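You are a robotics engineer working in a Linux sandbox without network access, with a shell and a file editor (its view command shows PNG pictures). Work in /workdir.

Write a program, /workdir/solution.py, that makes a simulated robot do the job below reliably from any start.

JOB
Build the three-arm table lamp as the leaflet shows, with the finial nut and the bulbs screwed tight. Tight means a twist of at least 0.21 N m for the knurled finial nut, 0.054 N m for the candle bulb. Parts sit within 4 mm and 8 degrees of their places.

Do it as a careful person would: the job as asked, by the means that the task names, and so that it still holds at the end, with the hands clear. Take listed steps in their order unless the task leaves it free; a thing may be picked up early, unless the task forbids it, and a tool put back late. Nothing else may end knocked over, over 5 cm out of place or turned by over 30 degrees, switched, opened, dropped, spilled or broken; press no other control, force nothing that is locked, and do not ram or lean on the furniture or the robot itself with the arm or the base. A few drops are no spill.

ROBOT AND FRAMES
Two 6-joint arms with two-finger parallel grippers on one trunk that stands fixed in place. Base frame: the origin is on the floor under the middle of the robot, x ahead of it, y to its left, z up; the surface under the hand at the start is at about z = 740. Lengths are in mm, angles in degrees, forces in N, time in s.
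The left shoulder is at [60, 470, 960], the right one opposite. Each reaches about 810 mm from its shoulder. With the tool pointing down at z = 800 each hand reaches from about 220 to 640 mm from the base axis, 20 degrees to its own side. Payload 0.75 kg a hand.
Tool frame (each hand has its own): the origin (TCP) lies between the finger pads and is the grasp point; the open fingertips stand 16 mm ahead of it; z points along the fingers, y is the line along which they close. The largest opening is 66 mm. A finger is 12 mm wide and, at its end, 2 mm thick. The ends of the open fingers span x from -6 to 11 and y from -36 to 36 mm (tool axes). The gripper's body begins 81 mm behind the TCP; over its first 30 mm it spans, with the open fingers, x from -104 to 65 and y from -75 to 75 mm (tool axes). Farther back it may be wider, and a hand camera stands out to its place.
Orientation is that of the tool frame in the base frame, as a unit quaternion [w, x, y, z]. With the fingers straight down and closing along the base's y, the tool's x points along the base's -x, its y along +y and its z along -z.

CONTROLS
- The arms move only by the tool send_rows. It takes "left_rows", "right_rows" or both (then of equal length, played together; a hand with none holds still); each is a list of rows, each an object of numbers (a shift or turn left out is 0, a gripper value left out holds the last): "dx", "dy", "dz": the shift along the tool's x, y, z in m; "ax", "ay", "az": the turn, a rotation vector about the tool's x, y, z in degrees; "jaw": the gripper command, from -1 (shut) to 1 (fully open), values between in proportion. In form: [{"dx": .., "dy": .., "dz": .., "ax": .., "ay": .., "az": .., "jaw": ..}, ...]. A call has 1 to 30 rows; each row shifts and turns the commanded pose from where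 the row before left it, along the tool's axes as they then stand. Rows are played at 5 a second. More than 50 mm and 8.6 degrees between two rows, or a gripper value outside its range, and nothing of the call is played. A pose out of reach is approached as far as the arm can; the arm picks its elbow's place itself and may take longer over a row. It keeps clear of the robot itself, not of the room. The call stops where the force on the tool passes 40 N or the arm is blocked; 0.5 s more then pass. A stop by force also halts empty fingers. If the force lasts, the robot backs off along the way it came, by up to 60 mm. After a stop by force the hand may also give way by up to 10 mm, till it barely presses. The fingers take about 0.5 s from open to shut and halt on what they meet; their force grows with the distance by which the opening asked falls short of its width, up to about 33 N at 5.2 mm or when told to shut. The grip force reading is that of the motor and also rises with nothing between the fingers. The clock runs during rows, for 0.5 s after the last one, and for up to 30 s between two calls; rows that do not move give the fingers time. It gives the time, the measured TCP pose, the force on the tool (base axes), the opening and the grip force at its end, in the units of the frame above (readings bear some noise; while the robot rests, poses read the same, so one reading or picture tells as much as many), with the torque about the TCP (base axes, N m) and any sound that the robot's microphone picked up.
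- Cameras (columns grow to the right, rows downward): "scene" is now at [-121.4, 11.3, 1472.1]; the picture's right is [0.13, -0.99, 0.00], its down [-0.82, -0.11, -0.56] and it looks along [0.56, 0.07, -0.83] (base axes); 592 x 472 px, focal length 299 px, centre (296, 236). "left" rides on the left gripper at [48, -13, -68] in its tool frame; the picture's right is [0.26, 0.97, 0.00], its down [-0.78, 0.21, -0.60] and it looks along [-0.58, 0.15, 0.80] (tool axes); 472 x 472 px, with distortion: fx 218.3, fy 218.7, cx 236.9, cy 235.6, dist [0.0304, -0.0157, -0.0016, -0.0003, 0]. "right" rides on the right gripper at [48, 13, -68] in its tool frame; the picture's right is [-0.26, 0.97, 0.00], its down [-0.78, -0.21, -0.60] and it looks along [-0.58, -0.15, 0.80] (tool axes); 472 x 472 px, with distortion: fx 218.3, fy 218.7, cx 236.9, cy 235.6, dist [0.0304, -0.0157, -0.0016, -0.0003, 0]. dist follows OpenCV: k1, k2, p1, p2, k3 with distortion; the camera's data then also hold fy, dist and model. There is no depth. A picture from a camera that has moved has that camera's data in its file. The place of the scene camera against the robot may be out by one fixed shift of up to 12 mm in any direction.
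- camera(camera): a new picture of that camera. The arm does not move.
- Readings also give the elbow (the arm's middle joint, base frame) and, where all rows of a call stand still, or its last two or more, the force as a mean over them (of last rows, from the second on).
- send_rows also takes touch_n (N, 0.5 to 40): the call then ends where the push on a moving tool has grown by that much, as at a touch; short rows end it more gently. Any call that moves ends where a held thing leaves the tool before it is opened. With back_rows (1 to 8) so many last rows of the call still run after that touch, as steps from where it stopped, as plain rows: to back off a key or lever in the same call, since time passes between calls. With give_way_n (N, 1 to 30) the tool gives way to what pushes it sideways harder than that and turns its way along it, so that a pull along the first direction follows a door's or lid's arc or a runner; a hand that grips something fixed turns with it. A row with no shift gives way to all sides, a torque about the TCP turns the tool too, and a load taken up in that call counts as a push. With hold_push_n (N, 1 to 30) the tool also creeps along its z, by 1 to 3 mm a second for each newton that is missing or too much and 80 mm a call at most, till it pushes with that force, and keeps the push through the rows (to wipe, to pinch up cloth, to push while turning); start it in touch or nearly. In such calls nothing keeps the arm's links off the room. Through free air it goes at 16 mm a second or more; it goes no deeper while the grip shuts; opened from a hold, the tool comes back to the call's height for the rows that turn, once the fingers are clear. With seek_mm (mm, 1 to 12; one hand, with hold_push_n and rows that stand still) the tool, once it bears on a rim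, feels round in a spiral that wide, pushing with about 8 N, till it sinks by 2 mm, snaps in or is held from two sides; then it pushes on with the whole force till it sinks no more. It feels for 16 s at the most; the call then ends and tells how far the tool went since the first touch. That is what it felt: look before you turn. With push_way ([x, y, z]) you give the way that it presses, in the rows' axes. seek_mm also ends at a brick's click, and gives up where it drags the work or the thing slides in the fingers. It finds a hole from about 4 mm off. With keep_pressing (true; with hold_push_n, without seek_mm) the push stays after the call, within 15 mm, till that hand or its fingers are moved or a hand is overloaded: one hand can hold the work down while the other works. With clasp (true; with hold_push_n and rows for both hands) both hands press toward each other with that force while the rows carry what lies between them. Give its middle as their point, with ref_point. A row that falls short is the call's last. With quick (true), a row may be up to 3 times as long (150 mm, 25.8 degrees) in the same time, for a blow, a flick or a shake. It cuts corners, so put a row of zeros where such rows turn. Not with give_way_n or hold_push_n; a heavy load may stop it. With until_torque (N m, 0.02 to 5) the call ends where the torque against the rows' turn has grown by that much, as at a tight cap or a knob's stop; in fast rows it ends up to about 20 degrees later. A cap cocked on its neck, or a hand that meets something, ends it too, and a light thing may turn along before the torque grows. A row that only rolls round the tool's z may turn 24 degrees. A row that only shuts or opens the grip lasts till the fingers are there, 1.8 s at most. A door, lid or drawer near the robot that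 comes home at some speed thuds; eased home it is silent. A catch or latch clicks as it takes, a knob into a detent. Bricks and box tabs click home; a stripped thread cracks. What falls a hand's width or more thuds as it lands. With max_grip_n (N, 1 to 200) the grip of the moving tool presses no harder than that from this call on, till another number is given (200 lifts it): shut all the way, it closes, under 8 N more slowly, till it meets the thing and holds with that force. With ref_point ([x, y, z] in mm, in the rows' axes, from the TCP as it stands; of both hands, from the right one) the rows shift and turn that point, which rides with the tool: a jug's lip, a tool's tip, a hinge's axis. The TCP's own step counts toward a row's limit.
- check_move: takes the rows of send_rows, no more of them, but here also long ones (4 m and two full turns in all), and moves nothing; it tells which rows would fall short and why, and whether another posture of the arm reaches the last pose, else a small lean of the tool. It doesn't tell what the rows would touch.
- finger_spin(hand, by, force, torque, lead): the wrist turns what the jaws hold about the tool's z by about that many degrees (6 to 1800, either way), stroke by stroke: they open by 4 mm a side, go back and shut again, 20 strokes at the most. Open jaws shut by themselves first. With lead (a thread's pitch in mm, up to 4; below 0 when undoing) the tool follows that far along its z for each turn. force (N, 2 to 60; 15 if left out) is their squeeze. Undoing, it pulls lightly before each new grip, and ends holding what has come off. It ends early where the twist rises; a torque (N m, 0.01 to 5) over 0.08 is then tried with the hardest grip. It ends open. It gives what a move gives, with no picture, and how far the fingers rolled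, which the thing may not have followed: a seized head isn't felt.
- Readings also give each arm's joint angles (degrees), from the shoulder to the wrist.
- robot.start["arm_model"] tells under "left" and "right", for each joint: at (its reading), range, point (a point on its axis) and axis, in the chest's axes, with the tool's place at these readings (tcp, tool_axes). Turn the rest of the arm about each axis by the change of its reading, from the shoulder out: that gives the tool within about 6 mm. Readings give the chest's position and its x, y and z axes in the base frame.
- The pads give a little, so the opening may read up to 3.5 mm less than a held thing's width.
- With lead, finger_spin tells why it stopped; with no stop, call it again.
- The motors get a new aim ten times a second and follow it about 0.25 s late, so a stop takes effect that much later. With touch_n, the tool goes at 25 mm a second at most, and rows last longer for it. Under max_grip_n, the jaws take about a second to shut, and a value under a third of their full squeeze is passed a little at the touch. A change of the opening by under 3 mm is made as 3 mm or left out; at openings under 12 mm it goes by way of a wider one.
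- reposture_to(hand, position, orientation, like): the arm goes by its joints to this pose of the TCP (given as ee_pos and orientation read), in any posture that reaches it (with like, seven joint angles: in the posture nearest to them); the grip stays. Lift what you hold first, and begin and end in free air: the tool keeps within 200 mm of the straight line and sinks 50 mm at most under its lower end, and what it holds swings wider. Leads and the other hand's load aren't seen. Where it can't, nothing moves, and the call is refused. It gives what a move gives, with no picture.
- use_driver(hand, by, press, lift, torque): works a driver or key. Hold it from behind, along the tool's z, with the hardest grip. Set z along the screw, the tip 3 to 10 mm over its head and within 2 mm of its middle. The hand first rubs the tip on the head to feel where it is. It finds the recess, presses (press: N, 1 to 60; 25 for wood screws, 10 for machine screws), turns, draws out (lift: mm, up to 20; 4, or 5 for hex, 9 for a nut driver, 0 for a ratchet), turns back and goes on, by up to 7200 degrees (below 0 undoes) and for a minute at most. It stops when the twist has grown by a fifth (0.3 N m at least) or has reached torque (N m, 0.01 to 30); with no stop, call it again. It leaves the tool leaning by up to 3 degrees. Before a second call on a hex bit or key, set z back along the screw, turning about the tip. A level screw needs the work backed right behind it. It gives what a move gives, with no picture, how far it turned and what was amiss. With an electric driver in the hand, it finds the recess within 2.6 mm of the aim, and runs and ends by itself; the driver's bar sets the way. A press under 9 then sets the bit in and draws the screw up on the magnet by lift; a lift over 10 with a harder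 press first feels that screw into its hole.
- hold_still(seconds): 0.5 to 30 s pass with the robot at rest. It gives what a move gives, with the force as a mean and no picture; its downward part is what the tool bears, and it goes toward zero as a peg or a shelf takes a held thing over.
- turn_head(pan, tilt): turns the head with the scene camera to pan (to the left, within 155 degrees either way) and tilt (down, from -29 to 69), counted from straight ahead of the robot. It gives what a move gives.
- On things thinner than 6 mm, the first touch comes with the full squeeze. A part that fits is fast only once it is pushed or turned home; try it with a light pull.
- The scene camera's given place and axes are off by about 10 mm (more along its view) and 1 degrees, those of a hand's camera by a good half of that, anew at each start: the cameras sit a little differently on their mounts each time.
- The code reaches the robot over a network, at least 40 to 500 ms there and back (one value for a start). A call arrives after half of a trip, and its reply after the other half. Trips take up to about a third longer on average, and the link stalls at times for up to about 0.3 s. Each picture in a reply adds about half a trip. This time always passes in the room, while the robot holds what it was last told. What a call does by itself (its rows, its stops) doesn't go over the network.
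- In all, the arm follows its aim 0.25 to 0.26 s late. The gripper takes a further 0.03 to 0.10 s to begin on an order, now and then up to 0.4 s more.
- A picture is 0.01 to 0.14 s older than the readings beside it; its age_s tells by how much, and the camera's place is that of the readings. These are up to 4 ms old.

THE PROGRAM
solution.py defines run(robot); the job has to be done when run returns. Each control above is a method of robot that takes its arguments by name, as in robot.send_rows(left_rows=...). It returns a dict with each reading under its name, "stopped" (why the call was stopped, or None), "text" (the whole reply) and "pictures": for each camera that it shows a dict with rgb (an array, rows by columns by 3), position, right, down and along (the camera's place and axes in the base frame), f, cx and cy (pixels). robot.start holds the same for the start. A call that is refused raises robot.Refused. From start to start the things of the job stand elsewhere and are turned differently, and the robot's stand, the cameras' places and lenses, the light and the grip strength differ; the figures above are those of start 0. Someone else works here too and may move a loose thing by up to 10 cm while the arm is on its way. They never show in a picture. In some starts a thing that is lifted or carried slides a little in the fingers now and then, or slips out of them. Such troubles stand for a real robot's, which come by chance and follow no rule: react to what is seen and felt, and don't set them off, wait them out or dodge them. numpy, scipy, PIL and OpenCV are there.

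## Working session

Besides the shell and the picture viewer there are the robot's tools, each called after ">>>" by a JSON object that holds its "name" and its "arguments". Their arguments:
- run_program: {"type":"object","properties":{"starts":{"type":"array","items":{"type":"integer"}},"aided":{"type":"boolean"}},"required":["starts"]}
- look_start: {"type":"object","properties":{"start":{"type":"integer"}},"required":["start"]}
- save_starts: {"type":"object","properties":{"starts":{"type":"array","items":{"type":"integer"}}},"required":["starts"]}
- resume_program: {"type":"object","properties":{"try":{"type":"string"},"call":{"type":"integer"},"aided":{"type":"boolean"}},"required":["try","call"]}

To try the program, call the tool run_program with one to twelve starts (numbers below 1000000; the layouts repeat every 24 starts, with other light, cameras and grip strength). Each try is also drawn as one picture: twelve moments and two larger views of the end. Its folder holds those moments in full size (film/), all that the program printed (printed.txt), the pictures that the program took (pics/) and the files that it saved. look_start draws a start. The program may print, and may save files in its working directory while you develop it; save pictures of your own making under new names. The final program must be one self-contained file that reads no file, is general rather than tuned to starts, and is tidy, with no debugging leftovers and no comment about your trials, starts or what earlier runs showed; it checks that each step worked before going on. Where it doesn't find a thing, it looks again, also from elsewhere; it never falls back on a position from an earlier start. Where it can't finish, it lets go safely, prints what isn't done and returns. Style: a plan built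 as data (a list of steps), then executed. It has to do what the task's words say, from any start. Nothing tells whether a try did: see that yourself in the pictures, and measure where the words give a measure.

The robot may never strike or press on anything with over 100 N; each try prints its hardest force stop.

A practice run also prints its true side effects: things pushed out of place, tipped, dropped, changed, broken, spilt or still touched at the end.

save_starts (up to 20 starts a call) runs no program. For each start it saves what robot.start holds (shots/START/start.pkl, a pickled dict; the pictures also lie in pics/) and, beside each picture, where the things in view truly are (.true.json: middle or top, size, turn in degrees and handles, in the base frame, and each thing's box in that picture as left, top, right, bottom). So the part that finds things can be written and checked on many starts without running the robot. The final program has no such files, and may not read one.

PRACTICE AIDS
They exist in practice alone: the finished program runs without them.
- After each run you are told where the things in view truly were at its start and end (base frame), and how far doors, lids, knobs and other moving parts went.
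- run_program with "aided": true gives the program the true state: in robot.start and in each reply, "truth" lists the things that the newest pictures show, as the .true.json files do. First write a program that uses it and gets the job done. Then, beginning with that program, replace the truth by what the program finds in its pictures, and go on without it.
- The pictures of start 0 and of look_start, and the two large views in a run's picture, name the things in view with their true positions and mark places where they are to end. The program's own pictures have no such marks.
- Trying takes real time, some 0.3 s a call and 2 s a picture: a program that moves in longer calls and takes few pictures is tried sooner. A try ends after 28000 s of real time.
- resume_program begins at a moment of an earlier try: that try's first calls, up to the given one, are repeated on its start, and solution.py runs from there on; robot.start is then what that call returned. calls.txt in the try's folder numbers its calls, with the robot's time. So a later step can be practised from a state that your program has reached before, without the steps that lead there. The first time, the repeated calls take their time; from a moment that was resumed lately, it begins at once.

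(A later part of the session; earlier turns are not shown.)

```bash
cd /workdir/dev; wc -l src/*; cat src/00_head* src/10_geometry* src/20_arm* src/25_shapes*
```

```text
    21 src/00_head.py
    67 src/10_geometry.py
    85 src/20_arm.py
   263 src/25_shapes.py
    87 src/30_view.py
   119 src/35_calibrate.py
   130 src/40_fit.py
   153 src/42_find.py
   144 src/45_room.py
   133 src/50_hand.py
   154 src/55_grasp.py
   260 src/60_planner.py
   492 src/70_job.py
  2108 total
"""Builds the three-arm table lamp.  Lengths are in mm, angles in degrees, poses are 4x4 matrices."""
import functools
import itertools
import math
from collections import Counter
from dataclasses import dataclass, replace

import cv2
import numpy as np
from scipy import ndimage
from scipy.spatial import ConvexHull, cKDTree
from scipy.spatial.transform import Rotation

cv2.setNumThreads(1)
X, Y, Z = 0, 1, 2
UP = np.array([0.0, 0.0, 1.0])


class Trouble(Exception):
    """A step did not work as meant."""


# ------------------------------------------------------------------ geometry

def spin(axis, degrees):
    """The pose (or poses) turned about one of the axes."""
    angle = np.radians(degrees)
    T = np.tile(np.eye(4), np.shape(angle) + (1, 1))
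    i, j = (axis + 1) % 3, (axis + 2) % 3
    T[..., i, i] = T[..., j, j] = np.cos(angle)
    T[..., j, i], T[..., i, j] = np.sin(angle), -np.sin(angle)
    return T


def shift(x, y=None, z=None):
    """The pose (or poses) shifted by a vector, or by three numbers."""
    vector = np.asarray(x, float) if y is None else np.stack(np.broadcast_arrays(x, y, z), -1)
    T = np.tile(np.eye(4), vector.shape[:-1] + (1, 1))
    T[..., :3, 3] = vector
    return T


def turned_about(centre, degrees):
    """The motion (or motions) about the upright line through a point."""
    return shift(centre) @ spin(Z, degrees) @ shift(-centre)


def from_step(step):
    """The pose for six numbers: a shift and a rotation vector."""
    step = np.asarray(step, float)
    T = shift(step[..., :3])
    T[..., :3, :3] = Rotation.from_rotvec(step[..., 3:], degrees=True).as_matrix()
    return T


def to_step(T):
    return np.concatenate([T[..., :3, 3], Rotation.from_matrix(T[..., :3, :3]).as_rotvec(degrees=True)], -1)


def inverse(T):
    return np.linalg.inv(T)


def carried(T, points):
    """Points of a frame, as seen from outside it."""
    return np.asarray(points, float) @ np.swapaxes(T[..., :3, :3], -1, -2) + (
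        T[..., None, :3, 3] if np.ndim(points) > 1 else T[..., :3, 3])


def length(vector):
    return np.linalg.norm(vector, axis=-1)


def unit(vector):
    return np.asarray(vector, float) / np.maximum(length(vector), 1e-9)[..., None]


def angle_between(a, b):
    return np.degrees(np.arccos(np.clip(np.sum(unit(a) * unit(b), -1), -1, 1)))


def bearing(vector):
    return np.degrees(np.arctan2(vector[..., Y], vector[..., X]))


def wrapped(degrees, period=360.0):
    return (degrees + period / 2) % period - period / 2


# ------------------------------------------------------------------ the arms

UPPER_ARM, FOREARM, HAND, CRANK = 305.94, 300.0, 199.7, 11.31
JOINT_RANGE = np.array([[-100, -70, 22, -150, 12, -168], [110, 66, 170, 150, 121, 168]], float)
FLANGE_TO_TOOL = shift(HAND, 0, 0) @ spin(Y, 90)

# A finger's cross sections in the tool frame: z, x from and to, y from and to beyond half the opening.
FINGER = np.array([[16.3, -1.5, 8.4, 0, 2.1], [0, -6.5, 12, 1, 7.5], [-20, -13.8, 16.2, 3.1, 17.4],
                   [-40, -21.6, 21, 5.4, 24.2], [-50, -26, 28.5, 6, 25.5], [-80, -28, 29, 6, 27]])


def finger_walls(upper, lower):
    """The planes round the finger between two cross sections, as normals and offsets."""
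    slope = (upper - lower)[1:] / (upper[0] - lower[0])
    normals = np.array([[-1, 0, slope[0]], [1, 0, -slope[1]], [0, -1, slope[2]], [0, 1, -slope[3]], UP, -UP])
    offsets = np.r_[upper[1:] * [-1, 1, -1, 1] + normals[:4, Z] * upper[0], upper[0], -lower[0]]
    return normals, offsets


FINGER_WALLS = [finger_walls(*pair) for pair in zip(FINGER, FINGER[1:])]


class Arm:
    """One arm's kinematics.  The motors' readings are off; `errors` holds what the calibration found."""

    # Spread of the errors: six joint offsets, the camera's shift and turn, the arm's shift and lean on its stand.
    SPREAD = np.array([2, 0.5, 0.5, 4, 4, 4, 6, 6, 6, 0.35, 0.35, 0.35, 2.5, 2.5, 2.5, 0.35, 0.35])

    def __init__(self, side):
        self.side = side
        mirror = 1 if side == "right" else -1
        self.shoulder = np.array([60.0, -470.0 * mirror, 960.0])
        self.signs = np.array([mirror, 1, 1, mirror, 1, mirror])
        self.given_mount = shift(47.6, 12.7 * mirror, -67.6) @ spin(Z, 15 * mirror) @ spin(Y, -36.8) @ spin(Z, 90)
        self.errors, self.balance = np.zeros(len(self.SPREAD)), np.ones(3, np.float32)
        self.level = np.eye(4)

    def links(self, joints):
        """Frames of the shoulder, elbow, wrist and tool at these joint angles."""
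        a = np.moveaxis(np.asarray(joints, float) * self.signs, -1, 0)
        shoulder = shift(self.shoulder) @ spin(Z, a[0]) @ spin(Y, a[1] + CRANK)
        elbow = shoulder @ shift(0, 0, UPPER_ARM) @ spin(Y, a[2] - CRANK - 90)
        wrist = elbow @ shift(FOREARM, 0, 0) @ spin(X, a[3])
        return shoulder, elbow, wrist, wrist @ spin(Y, a[4]) @ spin(X, a[5]) @ FLANGE_TO_TOOL

    def forward(self, joints):
        return self.links(joints)[3]

    def backward(self, T):
        """Joint angles for tool poses, wrist bent downward; NaN where they are out of reach."""
        wrist = T[..., :3, 3] - HAND * T[..., :3, Z] - self.shoulder
        span = length(wrist)
        with np.errstate(invalid="ignore"):
            rise = np.degrees(np.arccos((UPPER_ARM ** 2 + span ** 2 - FOREARM ** 2) / (2 * UPPER_ARM * span)))
            bend = np.degrees(np.arccos((UPPER_ARM ** 2 + FOREARM ** 2 - span ** 2) / (2 * UPPER_ARM * FOREARM)))
        q1, q2, q3 = bearing(wrist), angle_between(wrist, UP) - rise - CRANK, 180 - bend + CRANK
        M = spin(Y, 90 - q2 - q3) @ spin(Z, -q1) @ T @ spin(Y, -90)
        q4, q6 = np.arctan2(M[..., 1, 0], -M[..., 2, 0]), np.arctan2(M[..., 0, 1], M[..., 0, 2])
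        q5 = np.arccos(np.clip(M[..., 0, 0], -1, 1))
        return np.stack([q1, q2, q3, *np.degrees([q4, q5, q6])], -1) * self.signs

    def stand(self, errors):
        """Takes poses from where the arm believes them to where they are."""
        lean = spin(X, errors[..., 15]) @ spin(Y, errors[..., 16])
        return self.level @ shift(self.shoulder + errors[..., 12:15]) @ lean @ shift(-self.shoulder)

    def tool(self, joints):
        """Where the tool truly is at these readings."""
        return self.stand(self.errors) @ self.forward(joints + self.errors[:6])

    def joints_for(self, T):
        """The readings at which the tool truly has these poses; NaN beyond the joints' range."""
        joints = self.backward(inverse(self.stand(self.errors)) @ T) - self.errors[:6]
        fits = ((joints >= JOINT_RANGE[0]) & (joints <= JOINT_RANGE[1])).all(-1)
        return np.where(fits[..., None], joints, np.nan)

    def mount(self, errors):
        """The camera's pose in the tool frame."""
        askew = spin(X, errors[..., 9]) @ spin(Y, errors[..., 10]) @ spin(Z, errors[..., 11])
        return shift(errors[..., 6:9]) @ self.given_mount @ askew

    def camera(self, joints, errors):
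        return self.stand(errors) @ self.forward(joints + errors[..., :6]) @ self.mount(errors)


# ------------------------------------------------------------------ shapes of the parts

NOTHING, BRASS, BLUE, PINK, WHITE, BLACK, STEEL, WOOD, FELT, CLOTH, STUFFS = range(11)
MAT_TOP, TABLE_TOP = 749.0, 740.0
WORK_SPACE = (190, -600), (810, 660)


class Lathe:
    """A turned body about z.  Its outline is a list of (radius, height), from the bottom round the outside."""

    def __init__(self, stuff, outline, at=(0, 0, 0)):
        self.stuff, self.outline, self.at = stuff, np.array(outline, float), np.array(at, float)
        self.low = self.outline[:, 1].min() - 1
        corners = np.round((self.outline - [0, self.low]) * 4 * 16 - 8).astype(np.int32)
        self.section = np.zeros(tuple(corners.max(0)[::-1] // 16 + 4), np.uint8)
        cv2.fillPoly(self.section, [corners], 1, shift=4)
        self.filled = np.maximum.accumulate(self.section[:, ::-1], 1)[:, ::-1]
        self.runs = np.roll(self.outline, -1, 0) - self.outline
        self.sharp = angle_between(self.runs, np.roll(self.runs, 1, 0)) > 40

    def cell(self, points):
        points = points - self.at
        return (np.clip((points[..., Z] - self.low) * 4, 0, self.section.shape[0] - 1).astype(int),
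                np.minimum(np.hypot(points[..., X], points[..., Y]) * 4, self.section.shape[1] - 1).astype(int))

    def holds(self, points):
        return self.section[self.cell(points)] > 0

    def wraps(self, points):
        return self.filled[self.cell(points)] > 0

    def along_outline(self, spacing):
        """Radius, height and the outline's direction at evenly spaced places."""
        reach = np.r_[0, np.cumsum(length(self.runs))]
        at = np.arange(spacing / 2, reach[-1], spacing)
        run = np.searchsorted(reach, at) - 1
        way = unit(self.runs)[run]
        return *(self.outline[run] + way * (at - reach[run])[:, None]).T, way

    def ring(self, radius, height, angle):
        return np.stack(np.broadcast_arrays(radius * np.cos(angle), radius * np.sin(angle), height), -1) + self.at

    def edges(self, eye, spacing):
        """Points on the lines that may show from this eye, and the lines' directions."""
        eye = eye - self.at
        radius, height, way = self.along_outline(spacing)
        with np.errstate(all="ignore"):
            grazing = (radius + way[:, 0] * (eye[Z] - height) / way[:, 1]) / np.hypot(eye[X], eye[Y])
        rim = (np.abs(grazing) < 1) & (radius > 0.5)
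        lines = []
        for side in (-1, 1):
            angle = math.atan2(eye[Y], eye[X]) + side * np.arccos(grazing[rim])
            lines.append((self.ring(radius[rim], height[rim], angle), self.ring(*way[rim].T, angle) - self.at))
        for k in np.flatnonzero(self.outline[:, 0] > 0):
            radius, height = self.outline[k]
            angle = np.linspace(0, 2 * np.pi, max(10, int(2 * np.pi * radius / spacing)), endpoint=False)
            if not self.sharp[k]:
                outward = eye[X] * np.cos(angle) + eye[Y] * np.sin(angle) - radius
                before, after = (outward * run[1] - (eye[Z] - height) * run[0] for run in self.runs[[k - 1, k]])
                angle = angle[before * after < 0]
            lines.append((self.ring(radius, height, angle), self.ring(1, 0, angle + np.pi / 2) - self.at))
        return lines

    def skin(self, spacing):
        radius, height, _ = self.along_outline(spacing)
        return np.vstack([self.ring(r, h, np.linspace(0, 2 * np.pi, int(2 * np.pi * r / spacing) + 1, endpoint=False))
                          for r, h in [*zip(radius, height), *self.outline[self.sharp]]])


class Block:
    """A box between two corners; of NOTHING, it is a hole in what was listed before it."""

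    def __init__(self, stuff, low, high, turn=0.0):
        self.stuff, self.box, self.turn = stuff, np.array([low, high], float), spin(Z, turn)[:3, :3]

    def holds(self, points):
        points = points @ self.turn
        return ((points >= self.box[0]) & (points <= self.box[1])).all(-1)

    wraps = holds

    def edges(self, eye, spacing):
        lines = []
        for axis, one, other in itertools.product(range(3), (0, 1), (0, 1)):
            count = max(3, int((self.box[1, axis] - self.box[0, axis]) / spacing))
            points = np.linspace(*self.box, 2 * count + 1)[1::2]
            points[:, axis - 1], points[:, axis - 2] = self.box[one, axis - 1], self.box[other, axis - 2]
            lines.append((points @ self.turn.T, np.tile(self.turn[:, axis], (count, 1))))
        return lines

    def skin(self, spacing):
        spans = [np.linspace(low, high, int((high - low) / spacing) + 2) for low, high in self.box.T]
        points = np.stack(np.meshgrid(*spans), -1).reshape(-1, 3)
        return points[((points == self.box[0]) | (points == self.box[1])).any(1)] @ self.turn.T


class Tube:
    """A round bar that is bent in the plane of x and z, along a list of (x, z)."""

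    def __init__(self, stuff, radius, bends):
        self.stuff, self.radius, self.bends = stuff, radius, np.insert(np.array(bends, float), Y, 0, 1)
        self.core = self.middle(2.0)[0]

    def middle(self, spacing):
        runs = np.diff(self.bends, axis=0)
        reach = np.r_[0, np.cumsum(length(runs))]
        at = np.arange(spacing / 2, reach[-1], spacing)
        run = np.searchsorted(reach, at) - 1
        return self.bends[run] + unit(runs)[run] * (at - reach[run])[:, None], unit(runs)[run]

    def holds(self, points):
        held = np.abs(points[..., Y]) < self.radius
        near = points[held]
        squares = np.sum(near ** 2, 1)[:, None] - 2 * near @ self.core.T + np.sum(self.core ** 2, 1)
        held[held] = (squares < self.radius ** 2).any(1)
        return held

    wraps = holds

    def edges(self, eye, spacing):
        points, way = self.middle(spacing)
        across = unit(np.cross(way, eye - points)) * self.radius
        return [(points + across, way), (points - across, way)]

    def skin(self, spacing):
        points, way = self.middle(spacing)
        ways = [np.cross(way, [0, 1, 0]), np.array([0, 1.0, 0])]
        return np.vstack([points + self.radius * (ways[0] * math.cos(a) + ways[1] * math.sin(a))
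                          for a in np.arange(8) * np.pi / 4])


class Shape:
    """A part's shape, made of bodies."""

    def __init__(self, *bodies):
        self.bodies = bodies
        self.skin = np.vstack([body.skin(2.5) for body in bodies if body.stuff])
        self.box = np.array([self.skin.min(0) - 0.05, self.skin.max(0) + 0.05])
        self.middle, self.reach = self.box.mean(0), length(self.box[1] - self.box[0]) / 2
        self.stuff = max(bodies, key=lambda body: len(body.skin(4))).stuff

    def stuff_at(self, points):
        stuff = np.zeros(points.shape[:-1], np.uint8)
        for body in self.bodies:
            stuff[body.holds(points)] = body.stuff
        return stuff

    def wraps(self, points):
        """Whether the points lie in the shape or in one of its hollows."""
        return np.any([body.wraps(points) for body in self.bodies if body.stuff], 0)

    def meets(self, eye, targets):
        """What the lines from the eye through the targets meet first, and at what distance."""
        ways = unit(targets - eye)
        with np.errstate(all="ignore"):
            walls = (self.box[:, None] - eye) / ways
        first, last = np.maximum(walls.min(0).max(1), 0), walls.max(0).min(1)
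        stuff, distance = np.zeros(len(ways), np.uint8), np.full(len(ways), np.inf)
        crossing = np.flatnonzero(first < last)
        if len(crossing):
            steps = np.linspace(first[crossing], last[crossing], min(90, int((last - first).max() / 0.9) + 2), axis=1)
            met = self.stuff_at(eye + ways[crossing, None] * steps[..., None])
            hit = (np.arange(len(crossing)), (met > 0).argmax(1))
            stuff[crossing], distance[crossing] = met[hit], np.where(met[hit] > 0, steps[hit], np.inf)
        return stuff, distance

    def edges(self, eye, spacing):
        """The lines that show from this eye: points, the way across each line, and the stuff on either side."""
        points, ways = map(np.vstack, zip(*[line for body in self.bodies for line in body.edges(eye, spacing)]))
        sight = unit(points - eye)
        across = np.cross(sight, ways)
        plain = length(across) > 0.2
        points, across = points[plain], unit(across[plain])
        stuff, distance = self.meets(eye, np.vstack([points - 0.7 * across, points + 0.7 * across]))
        stuff, behind = stuff.reshape(2, -1).T, distance.reshape(2, -1).T - length(points - eye)[:, None]
        shown = (behind.max(1) > -1.5) & (behind.min(1) < 4) & ((behind.min(1) > -4) | (behind.max(1) > 4))
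        return points[shown], across[shown], stuff[shown]


def bored(bore, *outline):
    """An outline closed through a bore of this radius."""
    return [(bore, outline[0][1]), *outline, (bore, outline[-1][1])]


SHAPES = {
    "foot": Shape(Lathe(WHITE, bored(0, (66, 0), (66.1, 16.7), (62, 19), (36, 20))),
                  Lathe(BRASS, bored(0, (36, 20), (34, 24.8), (20.9, 30), (18, 36))),
                  Lathe(STEEL, bored(0, (3.8, 36), (3.8, 159.4), (1.5, 160)))),
    "stem": Shape(Lathe(BRASS, bored(4.2, (16, 0), (17.3, 2.7), (13.9, 6.4), (18.3, 9), (20.2, 13.4), (20.7, 18.8),
                                     (18.3, 24.9), (12.3, 31.1), (14, 33.9), (13.1, 36)))),
    "bead": Shape(Lathe(BLUE, bored(4.2, (10, 0), (13, 1), (16.8, 4.6), (19.3, 9.6), (20.3, 15), (19.3, 20.4),
                                    (16.8, 25.4), (13, 29), (10, 30))),
                  *[Lathe(BLACK, bored(0, (4.2, z), (4.2, z + 1.5))) for z in (0, 28.5)]),
    "hub": Shape(Lathe(BRASS, bored(4.1, (20.5, 0), (27.7, 5.3), (27.8, 25.2), (25.7, 26))),
                 *[Block(NOTHING, (13.9, -4.1, 4), (22.1, 4.1, 26), turn) for turn in (0, 120, 240)]),
    "arm": Shape(Block(BRASS, (-3.85, -3.85, -19.3), (3.85, 3.85, 0)), Block(BRASS, (-5, -5.5, 0), (11.4, 5.5, 7)),
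                 Block(BRASS, (-2.5, -2.5, -20.8), (2.5, 2.5, -19.3)),
                 Tube(BRASS, 3.3, [(11.4, 3.4), (21.2, 3.2), (29.5, -4.5), (35.6, -17.2), (45, -27.2), (61.3, -29.3),
                                   (75, -22.8), (81.4, -10), (82, -2.8)]),
                 Lathe(BRASS, bored(0, (4, -2.9), (15.7, 7.2), (15.7, 10)), (82, 0, 0)),
                 Lathe(BLACK, [(0, 10), (10.2, 10), (10.1, 44.2), (7.1, 44.2), (7.1, 31), (0, 31)], (82, 0, 0))),
    "cover": Shape(Lathe(BRASS, bored(4.2, (23.5, 0), (23.5, 7.8), (18.4, 12.2), (10, 13.6), (5, 14)))),
    "nut": Shape(Lathe(BRASS, bored(0, (14.1, 0), (14.1, 11.5), (6.8, 14.5), (9.4, 20.3), (1.5, 32.5)))),
    "pan": Shape(Lathe(BRASS, [(11, 0), (25.6, 0), (29.1, 1.5), (29.1, 11.4), (25.8, 11.4), (25.8, 3.3), (11, 3.3)])),
    "sleeve": Shape(Lathe(WHITE, bored(11, (14.5, 0), (14.5, 28)))),
    "bulb": Shape(Lathe(STEEL, bored(0, (3, 0), (5.8, 3.2), (6, 14.4))),
                  Lathe(WHITE, bored(0, (9.2, 14.4), (15.8, 28.3), (16.9, 36.3), (16, 45.5), (11.7, 57.4), (5.9, 66.8),
                                     (1.8, 70.4)))),
    "shade": Shape(Lathe(PINK, [(19.3, 0), (21.3, 0), (25.8, 11.9), (27.4, 28), (26.5, 52.2), (29, 67.4), (26.6, 67.4),
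                                (24.1, 52.2), (24.9, 28), (23.2, 11.9)])),
    "rack": Shape(Block(WOOD, (-11, -11, 0), (11, 11, 45)), Block(WOOD, (53, -9, 0), (69, 9, 14)),
                  Lathe(WOOD, bored(6.2, (16, 0), (16, 16)), (170.3, 10.2, 0))),
}

# How many of each there are, and the tilts at which they can come to rest.
COUNTS = dict(foot=1, stem=1, bead=1, hub=1, arm=3, cover=1, nut=1, pan=3, sleeve=3, bulb=3, shade=3)
RESTS = dict(foot=[0], stem=[0, 70, 115, 180], bead=[0, 90], hub=[0, 90, 180], arm=[0], cover=[0, 180], nut=[0, 115],
             pan=[0, 180], sleeve=[0, 90], bulb=[0, 72, 100], shade=[0, 88, 180])
RACK_TOP = 796.0


@dataclass(eq=False)
class Part:
    kind: str
    seat: np.ndarray        # its pose on its host
    host: object = None     # the part it is mounted on, the hand that holds it, or None if it lies loose
    support: float = 0.0    # how well the pictures bore it out when it was last measured
    lost: bool = False
    tight: bool = False

    @property
    def shape(self):
        return SHAPES[self.kind]

    @property
    def pose(self):
        return self.seat if self.host is None else self.host.pose @ self.seat

    @property
    def middle(self):
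        return carried(self.pose, self.shape.middle)

    @property
    def skin(self):
        return carried(self.pose, self.shape.skin)

    @property
    def seat_skin(self):
        return carried(self.seat, self.shape.skin[::7])

    def put(self, pose, host):
        self.seat, self.host = pose if host is None else inverse(host.pose) @ pose, host

    def move(self, motion):
        self.put(motion @ self.pose, self.host)

    def overlaps(self, other):
        """Whether the two could not both be there."""
        if length(self.middle - other.middle) > self.shape.reach + other.shape.reach:
            return False
        return any(np.mean(b.shape.wraps(carried(inverse(b.pose), a.skin[::5]))) > 0.15
                   for a, b in ((self, other), (other, self)))
```

```bash
cd /workdir/dev; cat src/30_view* src/35_calibrate* src/40_fit*
```

```text
# ------------------------------------------------------------------ pictures

class View:
    """A picture from a hand's camera, with the arm's readings at that moment."""

    def __init__(self, arm, picture, joints, opening):
        self.arm, self.joints, self.opening = arm, joints, opening
        self.rgb = np.ascontiguousarray(picture["rgb"], np.uint8)
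        self.focal = np.array([picture["f"], picture.get("fy", picture["f"])], float)
        self.centre = np.array([picture["cx"], picture["cy"]], float) - 0.5
        self.distortion = np.array(picture.get("dist", np.zeros(5)), float)
        self.size = np.array(self.rgb.shape[1::-1])
        self.place()

    def place(self):
        self.tool = self.arm.tool(self.joints)
        self.camera = self.arm.camera(self.joints, self.arm.errors)
        self.eye, self.fingers = self.camera[:3, 3], None

    def pixels(self, points):
        """Where points of the room lie in the picture; far outside if they are behind the camera."""
        local = (points - self.eye) @ self.camera[:3, :3]
        x, y = np.moveaxis(local[..., :2] / np.maximum(local[..., 2:], 1e-3), -1, 0)
        k1, k2, p1, p2, _ = self.distortion
        r2 = np.minimum(x * x + y * y, 2.5)
        scale = 1 + k1 * r2 + k2 * r2 * r2
        bent = np.stack([x * scale + 2 * p1 * x * y + p2 * (r2 + 2 * x * x),
                         y * scale + 2 * p2 * x * y + p1 * (r2 + 2 * y * y)], -1)
        return np.where((local[..., 2:] > 5) & (r2[..., None] < 2.5), bent * self.focal + self.centre, -1e3)

    def slopes(self, pixels):
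        """The lines of sight through pixels, as x and y per unit of depth in the camera's frame."""
        matrix = np.array([[self.focal[0], 0, self.centre[0]], [0, self.focal[1], self.centre[1]], [0, 0, 1]])
        return cv2.undistortPoints(np.asarray(pixels, float).reshape(-1, 1, 2), matrix, self.distortion)[:, 0]

    def rays(self, pixels):
        slopes = self.slopes(pixels)
        return unit(np.c_[slopes, np.ones(len(slopes))] @ self.camera[:3, :3].T)

    def hand_distance(self):
        """For every fourth pixel, how far away the hand's own fingers are; infinite where they don't show."""
        if self.fingers is None:
            grid = np.stack(np.meshgrid(*[np.arange(0, size + 3, 4) for size in self.size]), -1)
            rays = self.rays(grid) @ self.tool[:3, :3]
            eye, nearest = carried(inverse(self.tool), self.eye), np.full(len(rays), np.inf)
            for side, (normals, offsets) in itertools.product((1, -1), FINGER_WALLS):
                mirror = np.array([1, side, 1])
                room = offsets + 0.9 - normals @ (eye * mirror - [0, self.opening / 2, 0])
                speed = (rays * mirror) @ normals.T + 1e-12
                first, last = np.where(speed < 0, room / speed, 0).max(1), np.where(speed > 0, room / speed, 1e3).min(1)
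                nearest = np.where(first < last, np.minimum(nearest, first), nearest)
            self.fingers = cv2.erode(nearest.reshape(grid.shape[:2]).astype(np.float32), np.ones((2, 2)), anchor=(0, 0))
        return self.fingers

    def shows(self, pixels, distance=np.inf):
        """Whether something at these pixels, so far away, is in the picture and not behind a finger."""
        inside = ((pixels > 2) & (pixels < self.size - 3)).all(-1)
        cell = np.where(inside[..., None], pixels // 4, 0).astype(int)
        return inside & (self.hand_distance()[cell[..., 1], cell[..., 0]] >= distance)

    def colours(self, pixels):
        """Red, green and blue at a table of pixels."""
        return cv2.remap(self.rgb, pixels.astype(np.float32), None, cv2.INTER_LINEAR) * self.arm.balance


def ramp(value, zero, one):
    return np.clip((value - zero) / (one - zero), 0, 1)


def stuff_map(rgb):
    """For each colour in a table, how well it fits each kind of stuff."""
    hue, saturation, value = np.moveaxis(cv2.cvtColor(rgb / np.float32(255), cv2.COLOR_RGB2HSV), -1, 0)
    red = (hue + 180) % 360 - 180
    yellow = ramp(hue, 28, 36) * ramp(hue, 80, 66)
    fits = np.zeros((STUFFS,) + hue.shape, np.float32)
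    fits[FELT] = ramp(hue, 75, 95) * ramp(hue, 170, 158) * ramp(saturation, 0.07, 0.13)
    fits[BRASS] = yellow * np.maximum(ramp(saturation + (hue - 42) * 0.022, 0.56, 0.7), ramp(value, 0.85, 0.95))
    fits[BRASS] = np.maximum(fits[BRASS], 0.8 * ramp(value, 0.82, 0.92) * ramp(hue, 150, 100))
    fits[BLUE] = ramp(hue, 186, 194) * ramp(hue, 240, 225) * ramp(saturation, 0.15, 0.3)
    fits[PINK] = ramp(red, -50, -35) * ramp(red, 22, 12) * ramp(saturation, 0.08, 0.16) * ramp(value, 0.08, 0.15)
    fits[CLOTH] = ramp(hue, 158, 168) * ramp(hue, 315, 300) * ramp(saturation, 0.15, 0.28)
    fits[WHITE] = ramp(saturation, 0.42, 0.3) * ramp(value, 0.15, 0.28) * np.prod(1 - fits[[FELT, PINK, CLOTH]], 0)
    fits[BLACK] = np.maximum(ramp(value, 0.33, 0.2) * ramp(saturation * value, 0.07, 0.04), ramp(value, 0.2, 0.12))
    fits[STEEL] = ramp(saturation, 0.45, 0.3) * (1 - 0.7 * fits[FELT])
    fits[WOOD] = ramp(hue, 20, 26) * ramp(hue, 48, 42) * ramp(saturation, 0.25, 0.35) * ramp(saturation, 0.85, 0.72)
    return fits

# ------------------------------------------------------------------ calibration

def find_tracks(views):
    """Spots that show in several pictures: rows of (picture, spot, slope x, slope y)."""
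    sift, spots = cv2.SIFT_create(700, contrastThreshold=0.01), []
    for view in views:
        own = [other.rgb.max(2) for other in views if other.arm is view.arm]
        fingers = cv2.dilate((np.median(own, 0) < 55).astype(np.uint8), np.ones((11, 11), np.uint8))
        keys, marks = sift.detectAndCompute(cv2.cvtColor(view.rgb, cv2.COLOR_RGB2GRAY), 1 - fingers)
        spots.append((view.slopes(np.array([key.pt for key in keys]) - 0.25), unit(np.sqrt(marks)).astype(np.float32)))
    parent = {}

    def root(item):
        while parent.setdefault(item, item) != item:
            item = parent[item]
        return item

    for i, j in itertools.combinations(range(len(views)), 2):
        likeness = spots[i][1] @ spots[j][1].T
        best, second = np.argsort(-likeness, 1)[:, :2].T
        own = np.arange(len(best))
        clear = (1 - likeness[own, best] < 0.6 * (1 - likeness[own, second])) & (likeness.argmax(0)[best] == own)
        own, best = own[clear], best[clear]
        if len(own) < 12:
            continue
        _, agree = cv2.findEssentialMat(spots[i][0][own], spots[j][0][best], np.eye(3), cv2.RANSAC, 0.99,
                                        0.8 / views[i].focal[0], 40)
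        if agree is not None and agree.sum() >= max(11, len(own) / 3):
            for a, b in np.c_[own, best][agree[:, 0] > 0]:
                parent[root((i, a))] = root((j, b))
    groups = {}
    for item in list(parent):
        groups.setdefault(root(item), []).append(item)
    tracks = [group for group in groups.values() if 3 <= len(group) == len({i for i, _ in group})]
    return np.array([(i, number, *spots[i][0][k]) for number, track in enumerate(tracks) for i, k in track])


def summed(index, values, count):
    total = np.zeros((count,) + values.shape[1:])
    np.add.at(total, index, values)
    return total


WOBBLE = np.array([0.1, 0.1, 0.1, 0.02, 0.02, 0.02])     # how far a single picture's pose may be off besides


def calibrate(arms, views):
    """Finds the arms' errors from a set of overlapping pictures.  Returns the spots' places in the room."""
    tracks = find_tracks(views)
    shot, spot, seen = tracks[:, 0].astype(int), tracks[:, 1].astype(int), tracks[:, 2:]
    count, size, spots = len(views), len(Arm.SPREAD), spot.max() + 1
    spread = np.r_[np.tile(Arm.SPREAD, len(arms)), np.tile(WOBBLE, count)]
    unknown = np.zeros(len(spread))
    points = None
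    for round_ in range(22):
        cameras, chain = np.zeros((count, 4, 4)), np.zeros((count, 6, len(unknown)))
        for i, view in enumerate(views):
            own, wobble = arms.index(view.arm) * size, len(arms) * size + 6 * i
            tried = unknown[own:own + size] + 0.01 * np.vstack([np.zeros(size), np.eye(size)])
            poses = view.arm.camera(view.joints, tried)
            chain[i, :, own:own + size] = to_step(inverse(poses[0]) @ poses[1:]).T / 0.01
            chain[i, :, wobble:wobble + 6] = np.eye(6)
            cameras[i] = poses[0] @ from_step(unknown[wobble:wobble + 6])
        turns, eyes = cameras[shot, :3, :3], cameras[shot, :3, 3]
        if points is None or round_ in (4, 8):
            rays = unit(np.einsum("nij,nj->ni", turns, np.c_[seen, np.ones(len(seen))]))
            across = np.eye(3) - rays[:, :, None] * rays[:, None]
            normal = summed(spot, across, spots) + 1e-6 * np.eye(3)
            points = np.linalg.solve(normal, summed(spot, across @ eyes[..., None], spots))[..., 0]
            usable = (np.linalg.eigvalsh(normal)[:, 0] > 0.01)[spot]
        local = np.einsum("nji,nj->ni", turns, points[spot] - eyes)
        depth = np.maximum(local[:, 2:], 30)
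        miss = (local[:, :2] / depth - seen) * views[0].focal[0]
        tolerance = max(0.35, 10 * 0.7 ** round_)
        weight = usable * (local[:, 2] > 30) / (1 + (length(miss) / tolerance) ** 2) / tolerance ** 2
        by_local = np.concatenate([np.tile(np.eye(2), (len(miss), 1, 1)), -(local[:, :2] / depth)[..., None]], 2)
        by_local *= (views[0].focal[0] / depth)[..., None]
        by_pose = np.concatenate([-by_local, np.radians(np.cross(by_local, local[:, None]))], 2)
        by_point = by_local @ turns.transpose(0, 2, 1)
        pose_t, point_t = (part.transpose(0, 2, 1) * weight[:, None, None] for part in (by_pose, by_point))
        loose = np.linalg.inv(summed(spot, point_t @ by_point, spots) + 1e-6 * np.eye(3))
        pull = summed(spot, point_t @ miss[..., None], spots)
        link = np.zeros((spots, count, 6, 3))
        link[spot, shot] = pose_t @ by_point
        link = link.reshape(spots, -1, 3)
        eased = link @ loose
        stiffness = -np.tensordot(eased, link, ([0, 2], [0, 2]))
        for i, block in enumerate(summed(shot, pose_t @ by_pose, count)):
            stiffness[6 * i:6 * i + 6, 6 * i:6 * i + 6] += block
        slope = summed(shot, pose_t @ miss[..., None], count).ravel() - (eased @ pull).sum(0)[:, 0]
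        chain = chain.reshape(6 * count, -1)
        information = chain.T @ stiffness @ chain + np.diag(spread ** -2.0)
        change = -np.linalg.solve(information, chain.T @ slope + unknown / spread ** 2)
        unknown += change
        points -= (loose @ (pull + ((chain @ change) @ link)[..., None]))[..., 0]
    for k, arm in enumerate(arms):
        arm.errors = unknown[k * size:(k + 1) * size]
    for view in views:
        view.place()
    return points[np.bincount(spot[usable & (length(miss) < 1)], minlength=spots) >= 3]


def balance_colours(arm, views):
    """Takes out the camera's colour cast, by the green of the mat."""
    pixels = np.vstack([view.rgb[::4, ::4] for view in views if view.arm is arm])
    hue, saturation, value = np.moveaxis(cv2.cvtColor(pixels, cv2.COLOR_RGB2HSV), -1, 0)
    green = np.median(pixels[(hue > 40) & (hue < 80) & (saturation > 35) & (value > 60)], 0)
    arm.balance = (np.array([0.83, 1, 0.82]) * 120 / green).astype(np.float32)


def levelling(points, heights, tolerances):
    """The motion that brings most of the points to their heights; each tolerance leaves out more of the rest."""
    middle = points.mean(0)
    terms, plane = np.c_[np.ones(len(points)), (points - middle)[:, :2]], np.zeros(3)
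    for tolerance in tolerances:
        weighted = terms.T / (1 + ((heights - points[:, Z] - terms @ plane) / tolerance) ** 2) ** 2
        plane = np.linalg.solve(weighted @ terms + np.diag([0, 1e3, 1e3]), weighted @ (heights - points[:, Z]))
    return shift(middle) @ from_step([0, 0, plane[0], *np.degrees([plane[2], -plane[1]]), 0]) @ shift(-middle)


# ------------------------------------------------------------------ measuring parts in pictures

@dataclass
class Lines:
    """Points on the lines of some parts that should show in one view."""
    view: View
    points: np.ndarray
    normals: np.ndarray     # across the lines, in the picture
    stuff: np.ndarray       # before and beyond each line


def hidden(eye, points, shape, pose):
    """Which of the points a shape hides from the eye."""
    ways, to_middle = points - eye, carried(pose, shape.middle) - eye
    behind = length(np.cross(unit(ways), to_middle)) < shape.reach
    if behind.any():
        back = inverse(pose)
        behind[behind] = shape.meets(carried(back, eye), carried(back, points[behind]))[1] < length(ways[behind]) - 1
    return behind


def sight(view, placed, others):
    """The lines that a view should show of the placed shapes, which the others may hide."""
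    found = []
    for shape, pose in placed:
        eye = carried(inverse(pose), view.eye)
        points, across, stuff = shape.edges(eye, max(2.5 * length(eye - shape.middle) / view.focal[0], 2.5))
        found.append((carried(pose, points), across @ pose[:3, :3].T, stuff, np.full(len(points), len(found))))
    points, across, stuff, owner = map(np.concatenate, zip(*found))
    pixels = view.pixels(points)
    along = unit(view.pixels(points + 0.5 * np.cross(across, unit(points - view.eye))) - pixels)
    normals = along[:, ::-1] * [1, -1]
    normals *= np.sign(np.sum(normals * (view.pixels(points + 0.5 * across) - pixels), 1))[:, None]
    shown = view.shows(pixels, length(points - view.eye))
    for k, (shape, pose) in enumerate([*placed, *others]):
        at_risk = shown & (owner != k)
        shown[at_risk] = ~hidden(view.eye, points[at_risk], shape, pose)
    return Lines(view, points[shown], normals[shown], stuff[shown])


def find_edges(lines, pixels, reach):
    """Searches across each line: the offsets of the edges met, in pixels, and how well each fits the line."""
    offsets = np.arange(-reach - 2.0, reach + 2.1, 0.5)
    across = pixels[:, None] + offsets[:, None] * lines.normals[:, None]
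    along = lines.normals[:, None, ::-1] * [1, -1]
    strips = [lines.view.colours(across + side * along) for side in (-1, 0, 1)]
    middle = sum(strips) / 3
    rise = length(middle[:, 5:-3] - middle[:, 3:-5])
    sideways = length(strips[2] - strips[0])[:, 4:-4] / 2
    before, at, after = rise[:, :-2], rise[:, 1:-1], rise[:, 2:]
    peak = (at > before) & (at >= after)
    places = offsets[5:-5] + 0.25 * np.where(peak, (after - before) / np.maximum(2 * at - before - after, 1e-6), 0)
    worth = peak * ramp(at, 2, 9) * ramp(sideways[:, 1:-1] / (at + 1e-6), 0.9, 0.45) * (0.75 + 0.25 * ramp(at, 9, 40))
    fits = stuff_map(middle)
    for side, (own, far) in enumerate([(slice(2, -8), slice(8, -2)), (slice(8, -2), slice(2, -8))]):
        stuff, border = lines.stuff[:, side], lines.stuff[:, :1] != lines.stuff[:, 1:]
        match = fits[stuff, np.arange(len(pixels))]
        worth *= np.where(stuff[:, None] == NOTHING, 1, np.where(
            border, (0.3 + 0.7 * match[:, own]) * (1 - 0.5 * match[:, far]), 0.7 + 0.3 * match[:, own]))
    return places, worth


@dataclass
class Fit:
    step: np.ndarray        # from where the parts were thought to be to where they are seen, along the given axes
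    motion: np.ndarray      # the same in the room
    support: float          # the share of their lines that were met by fitting edges


SWELL, SHAKE = 0.45, 0.3     # how far outlines may seem swollen, in pixels, and earlier pictures be out of place, in mm


def fit(parts, views, axes, spread, others=(), reaches=(5, 2.5, 1.2), leap=np.zeros(6)):
    """Moves parts as one till their lines lie on edges in the pictures, the last picture above all.

    They may be off by `spread` along and about the `axes`, after a first leap.
    `reaches` tells how far, in pixels, each round searches.
    """
    spread = np.r_[np.maximum(spread, 1e-3), SWELL, [SHAKE] * (3 * len(views) - 3), [1e-3] * 3]
    prior = np.r_[leap, np.zeros(len(spread) - 6)]
    unknown, back, nudges = prior.copy(), inverse(axes), 0.05 * np.vstack([np.zeros(6), np.eye(6)])
    others, sighted = [(part.shape, part.pose) for part in others], None
    for reach in reaches:
        motion = axes @ from_step(unknown[:6]) @ back
        if sighted is None or length(to_step(back @ inverse(sighted) @ motion @ axes)) > 2.5:
            sighted, placed = motion, [(part.shape, motion @ part.pose) for part in parts]
            seen = [(7 + 3 * k, sight(view, placed, others)) for k, view in enumerate(views)]
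        found = []
        for k, lines in seen:
            if len(lines.points) > 3:
                nudged = axes @ shift(unknown[k:k + 3]) @ from_step(unknown[:6] + nudges) @ back
                pixels = lines.view.pixels(carried(nudged @ inverse(sighted), lines.points))
                slopes = np.zeros((len(lines.points), len(spread)))
                slopes[:, :6] = np.sum((pixels[1:] - pixels[0]) * lines.normals, -1).T / 0.05
                slopes[:, 6], slopes[:, k:k + 3] = (lines.stuff == NOTHING) @ [-1, 1], slopes[:, :3]
                edges = find_edges(lines, pixels[0] + unknown[6] * slopes[:, 6:7] * lines.normals, reach + 1.5)
                found.append((slopes, *edges, np.where(np.diff(lines.stuff), 1, 0.4)))
        if not found:
            return Fit(np.zeros(6), np.eye(4), 0.0)
        slopes, places, worth, weights = map(np.vstack, zip(*found))
        change = np.zeros(len(spread))
        for width in np.geomspace(reach, max(0.45, reach / 3.5), 6):
            miss = places - (slopes @ change)[:, None]
            pull = worth * np.exp(-0.5 * (miss / width) ** 2)
            pull /= (pull.sum(1, keepdims=True) + 0.25) * (2.4 * width) ** 2
            information = slopes.T @ (slopes * pull.sum(1, keepdims=True)) + np.diag(spread ** -2.0)
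            change += np.linalg.solve(information, slopes.T @ (pull * miss).sum(1) - (unknown + change - prior) / spread ** 2)
        unknown += change
    met = (worth * np.exp(-0.5 * ((places - (slopes @ change)[:, None]) / 0.8) ** 2)).max(1)
    support = np.average(met, weights=weights[:, 0]) * ramp(len(met), 10, 40)
    return Fit(unknown[:6], axes @ from_step(unknown[:6]) @ back, support)


def leaps_along(*spans):
    """Leaps on a grid; each span is one of the six ways to move, and the amounts to try."""
    return [sum(np.eye(6)[way] * amount for (way, _), amount in zip(spans, amounts))
            for amounts in itertools.product(*[amounts for _, amounts in spans])]


def best_fit(parts, views, axes, spread, others, leaps, enough):
    """Fits the parts where they should be, and also after each of the leaps if that isn't borne out well enough."""
    best = fit(parts, views, axes, spread, others, (7, 4, 2, 1.2))
    if best.support < enough and leaps:
        tried = [fit(parts, views[-1:], axes, 1.5 * np.array(spread), others, (9, 4, 2), leap) for leap in leaps]
        other = fit(parts, views, axes, spread, others, (4, 2, 1.2), max(tried, key=lambda found: found.support).step)
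        if other.support > best.support + 0.05:
            return other
    return best
```

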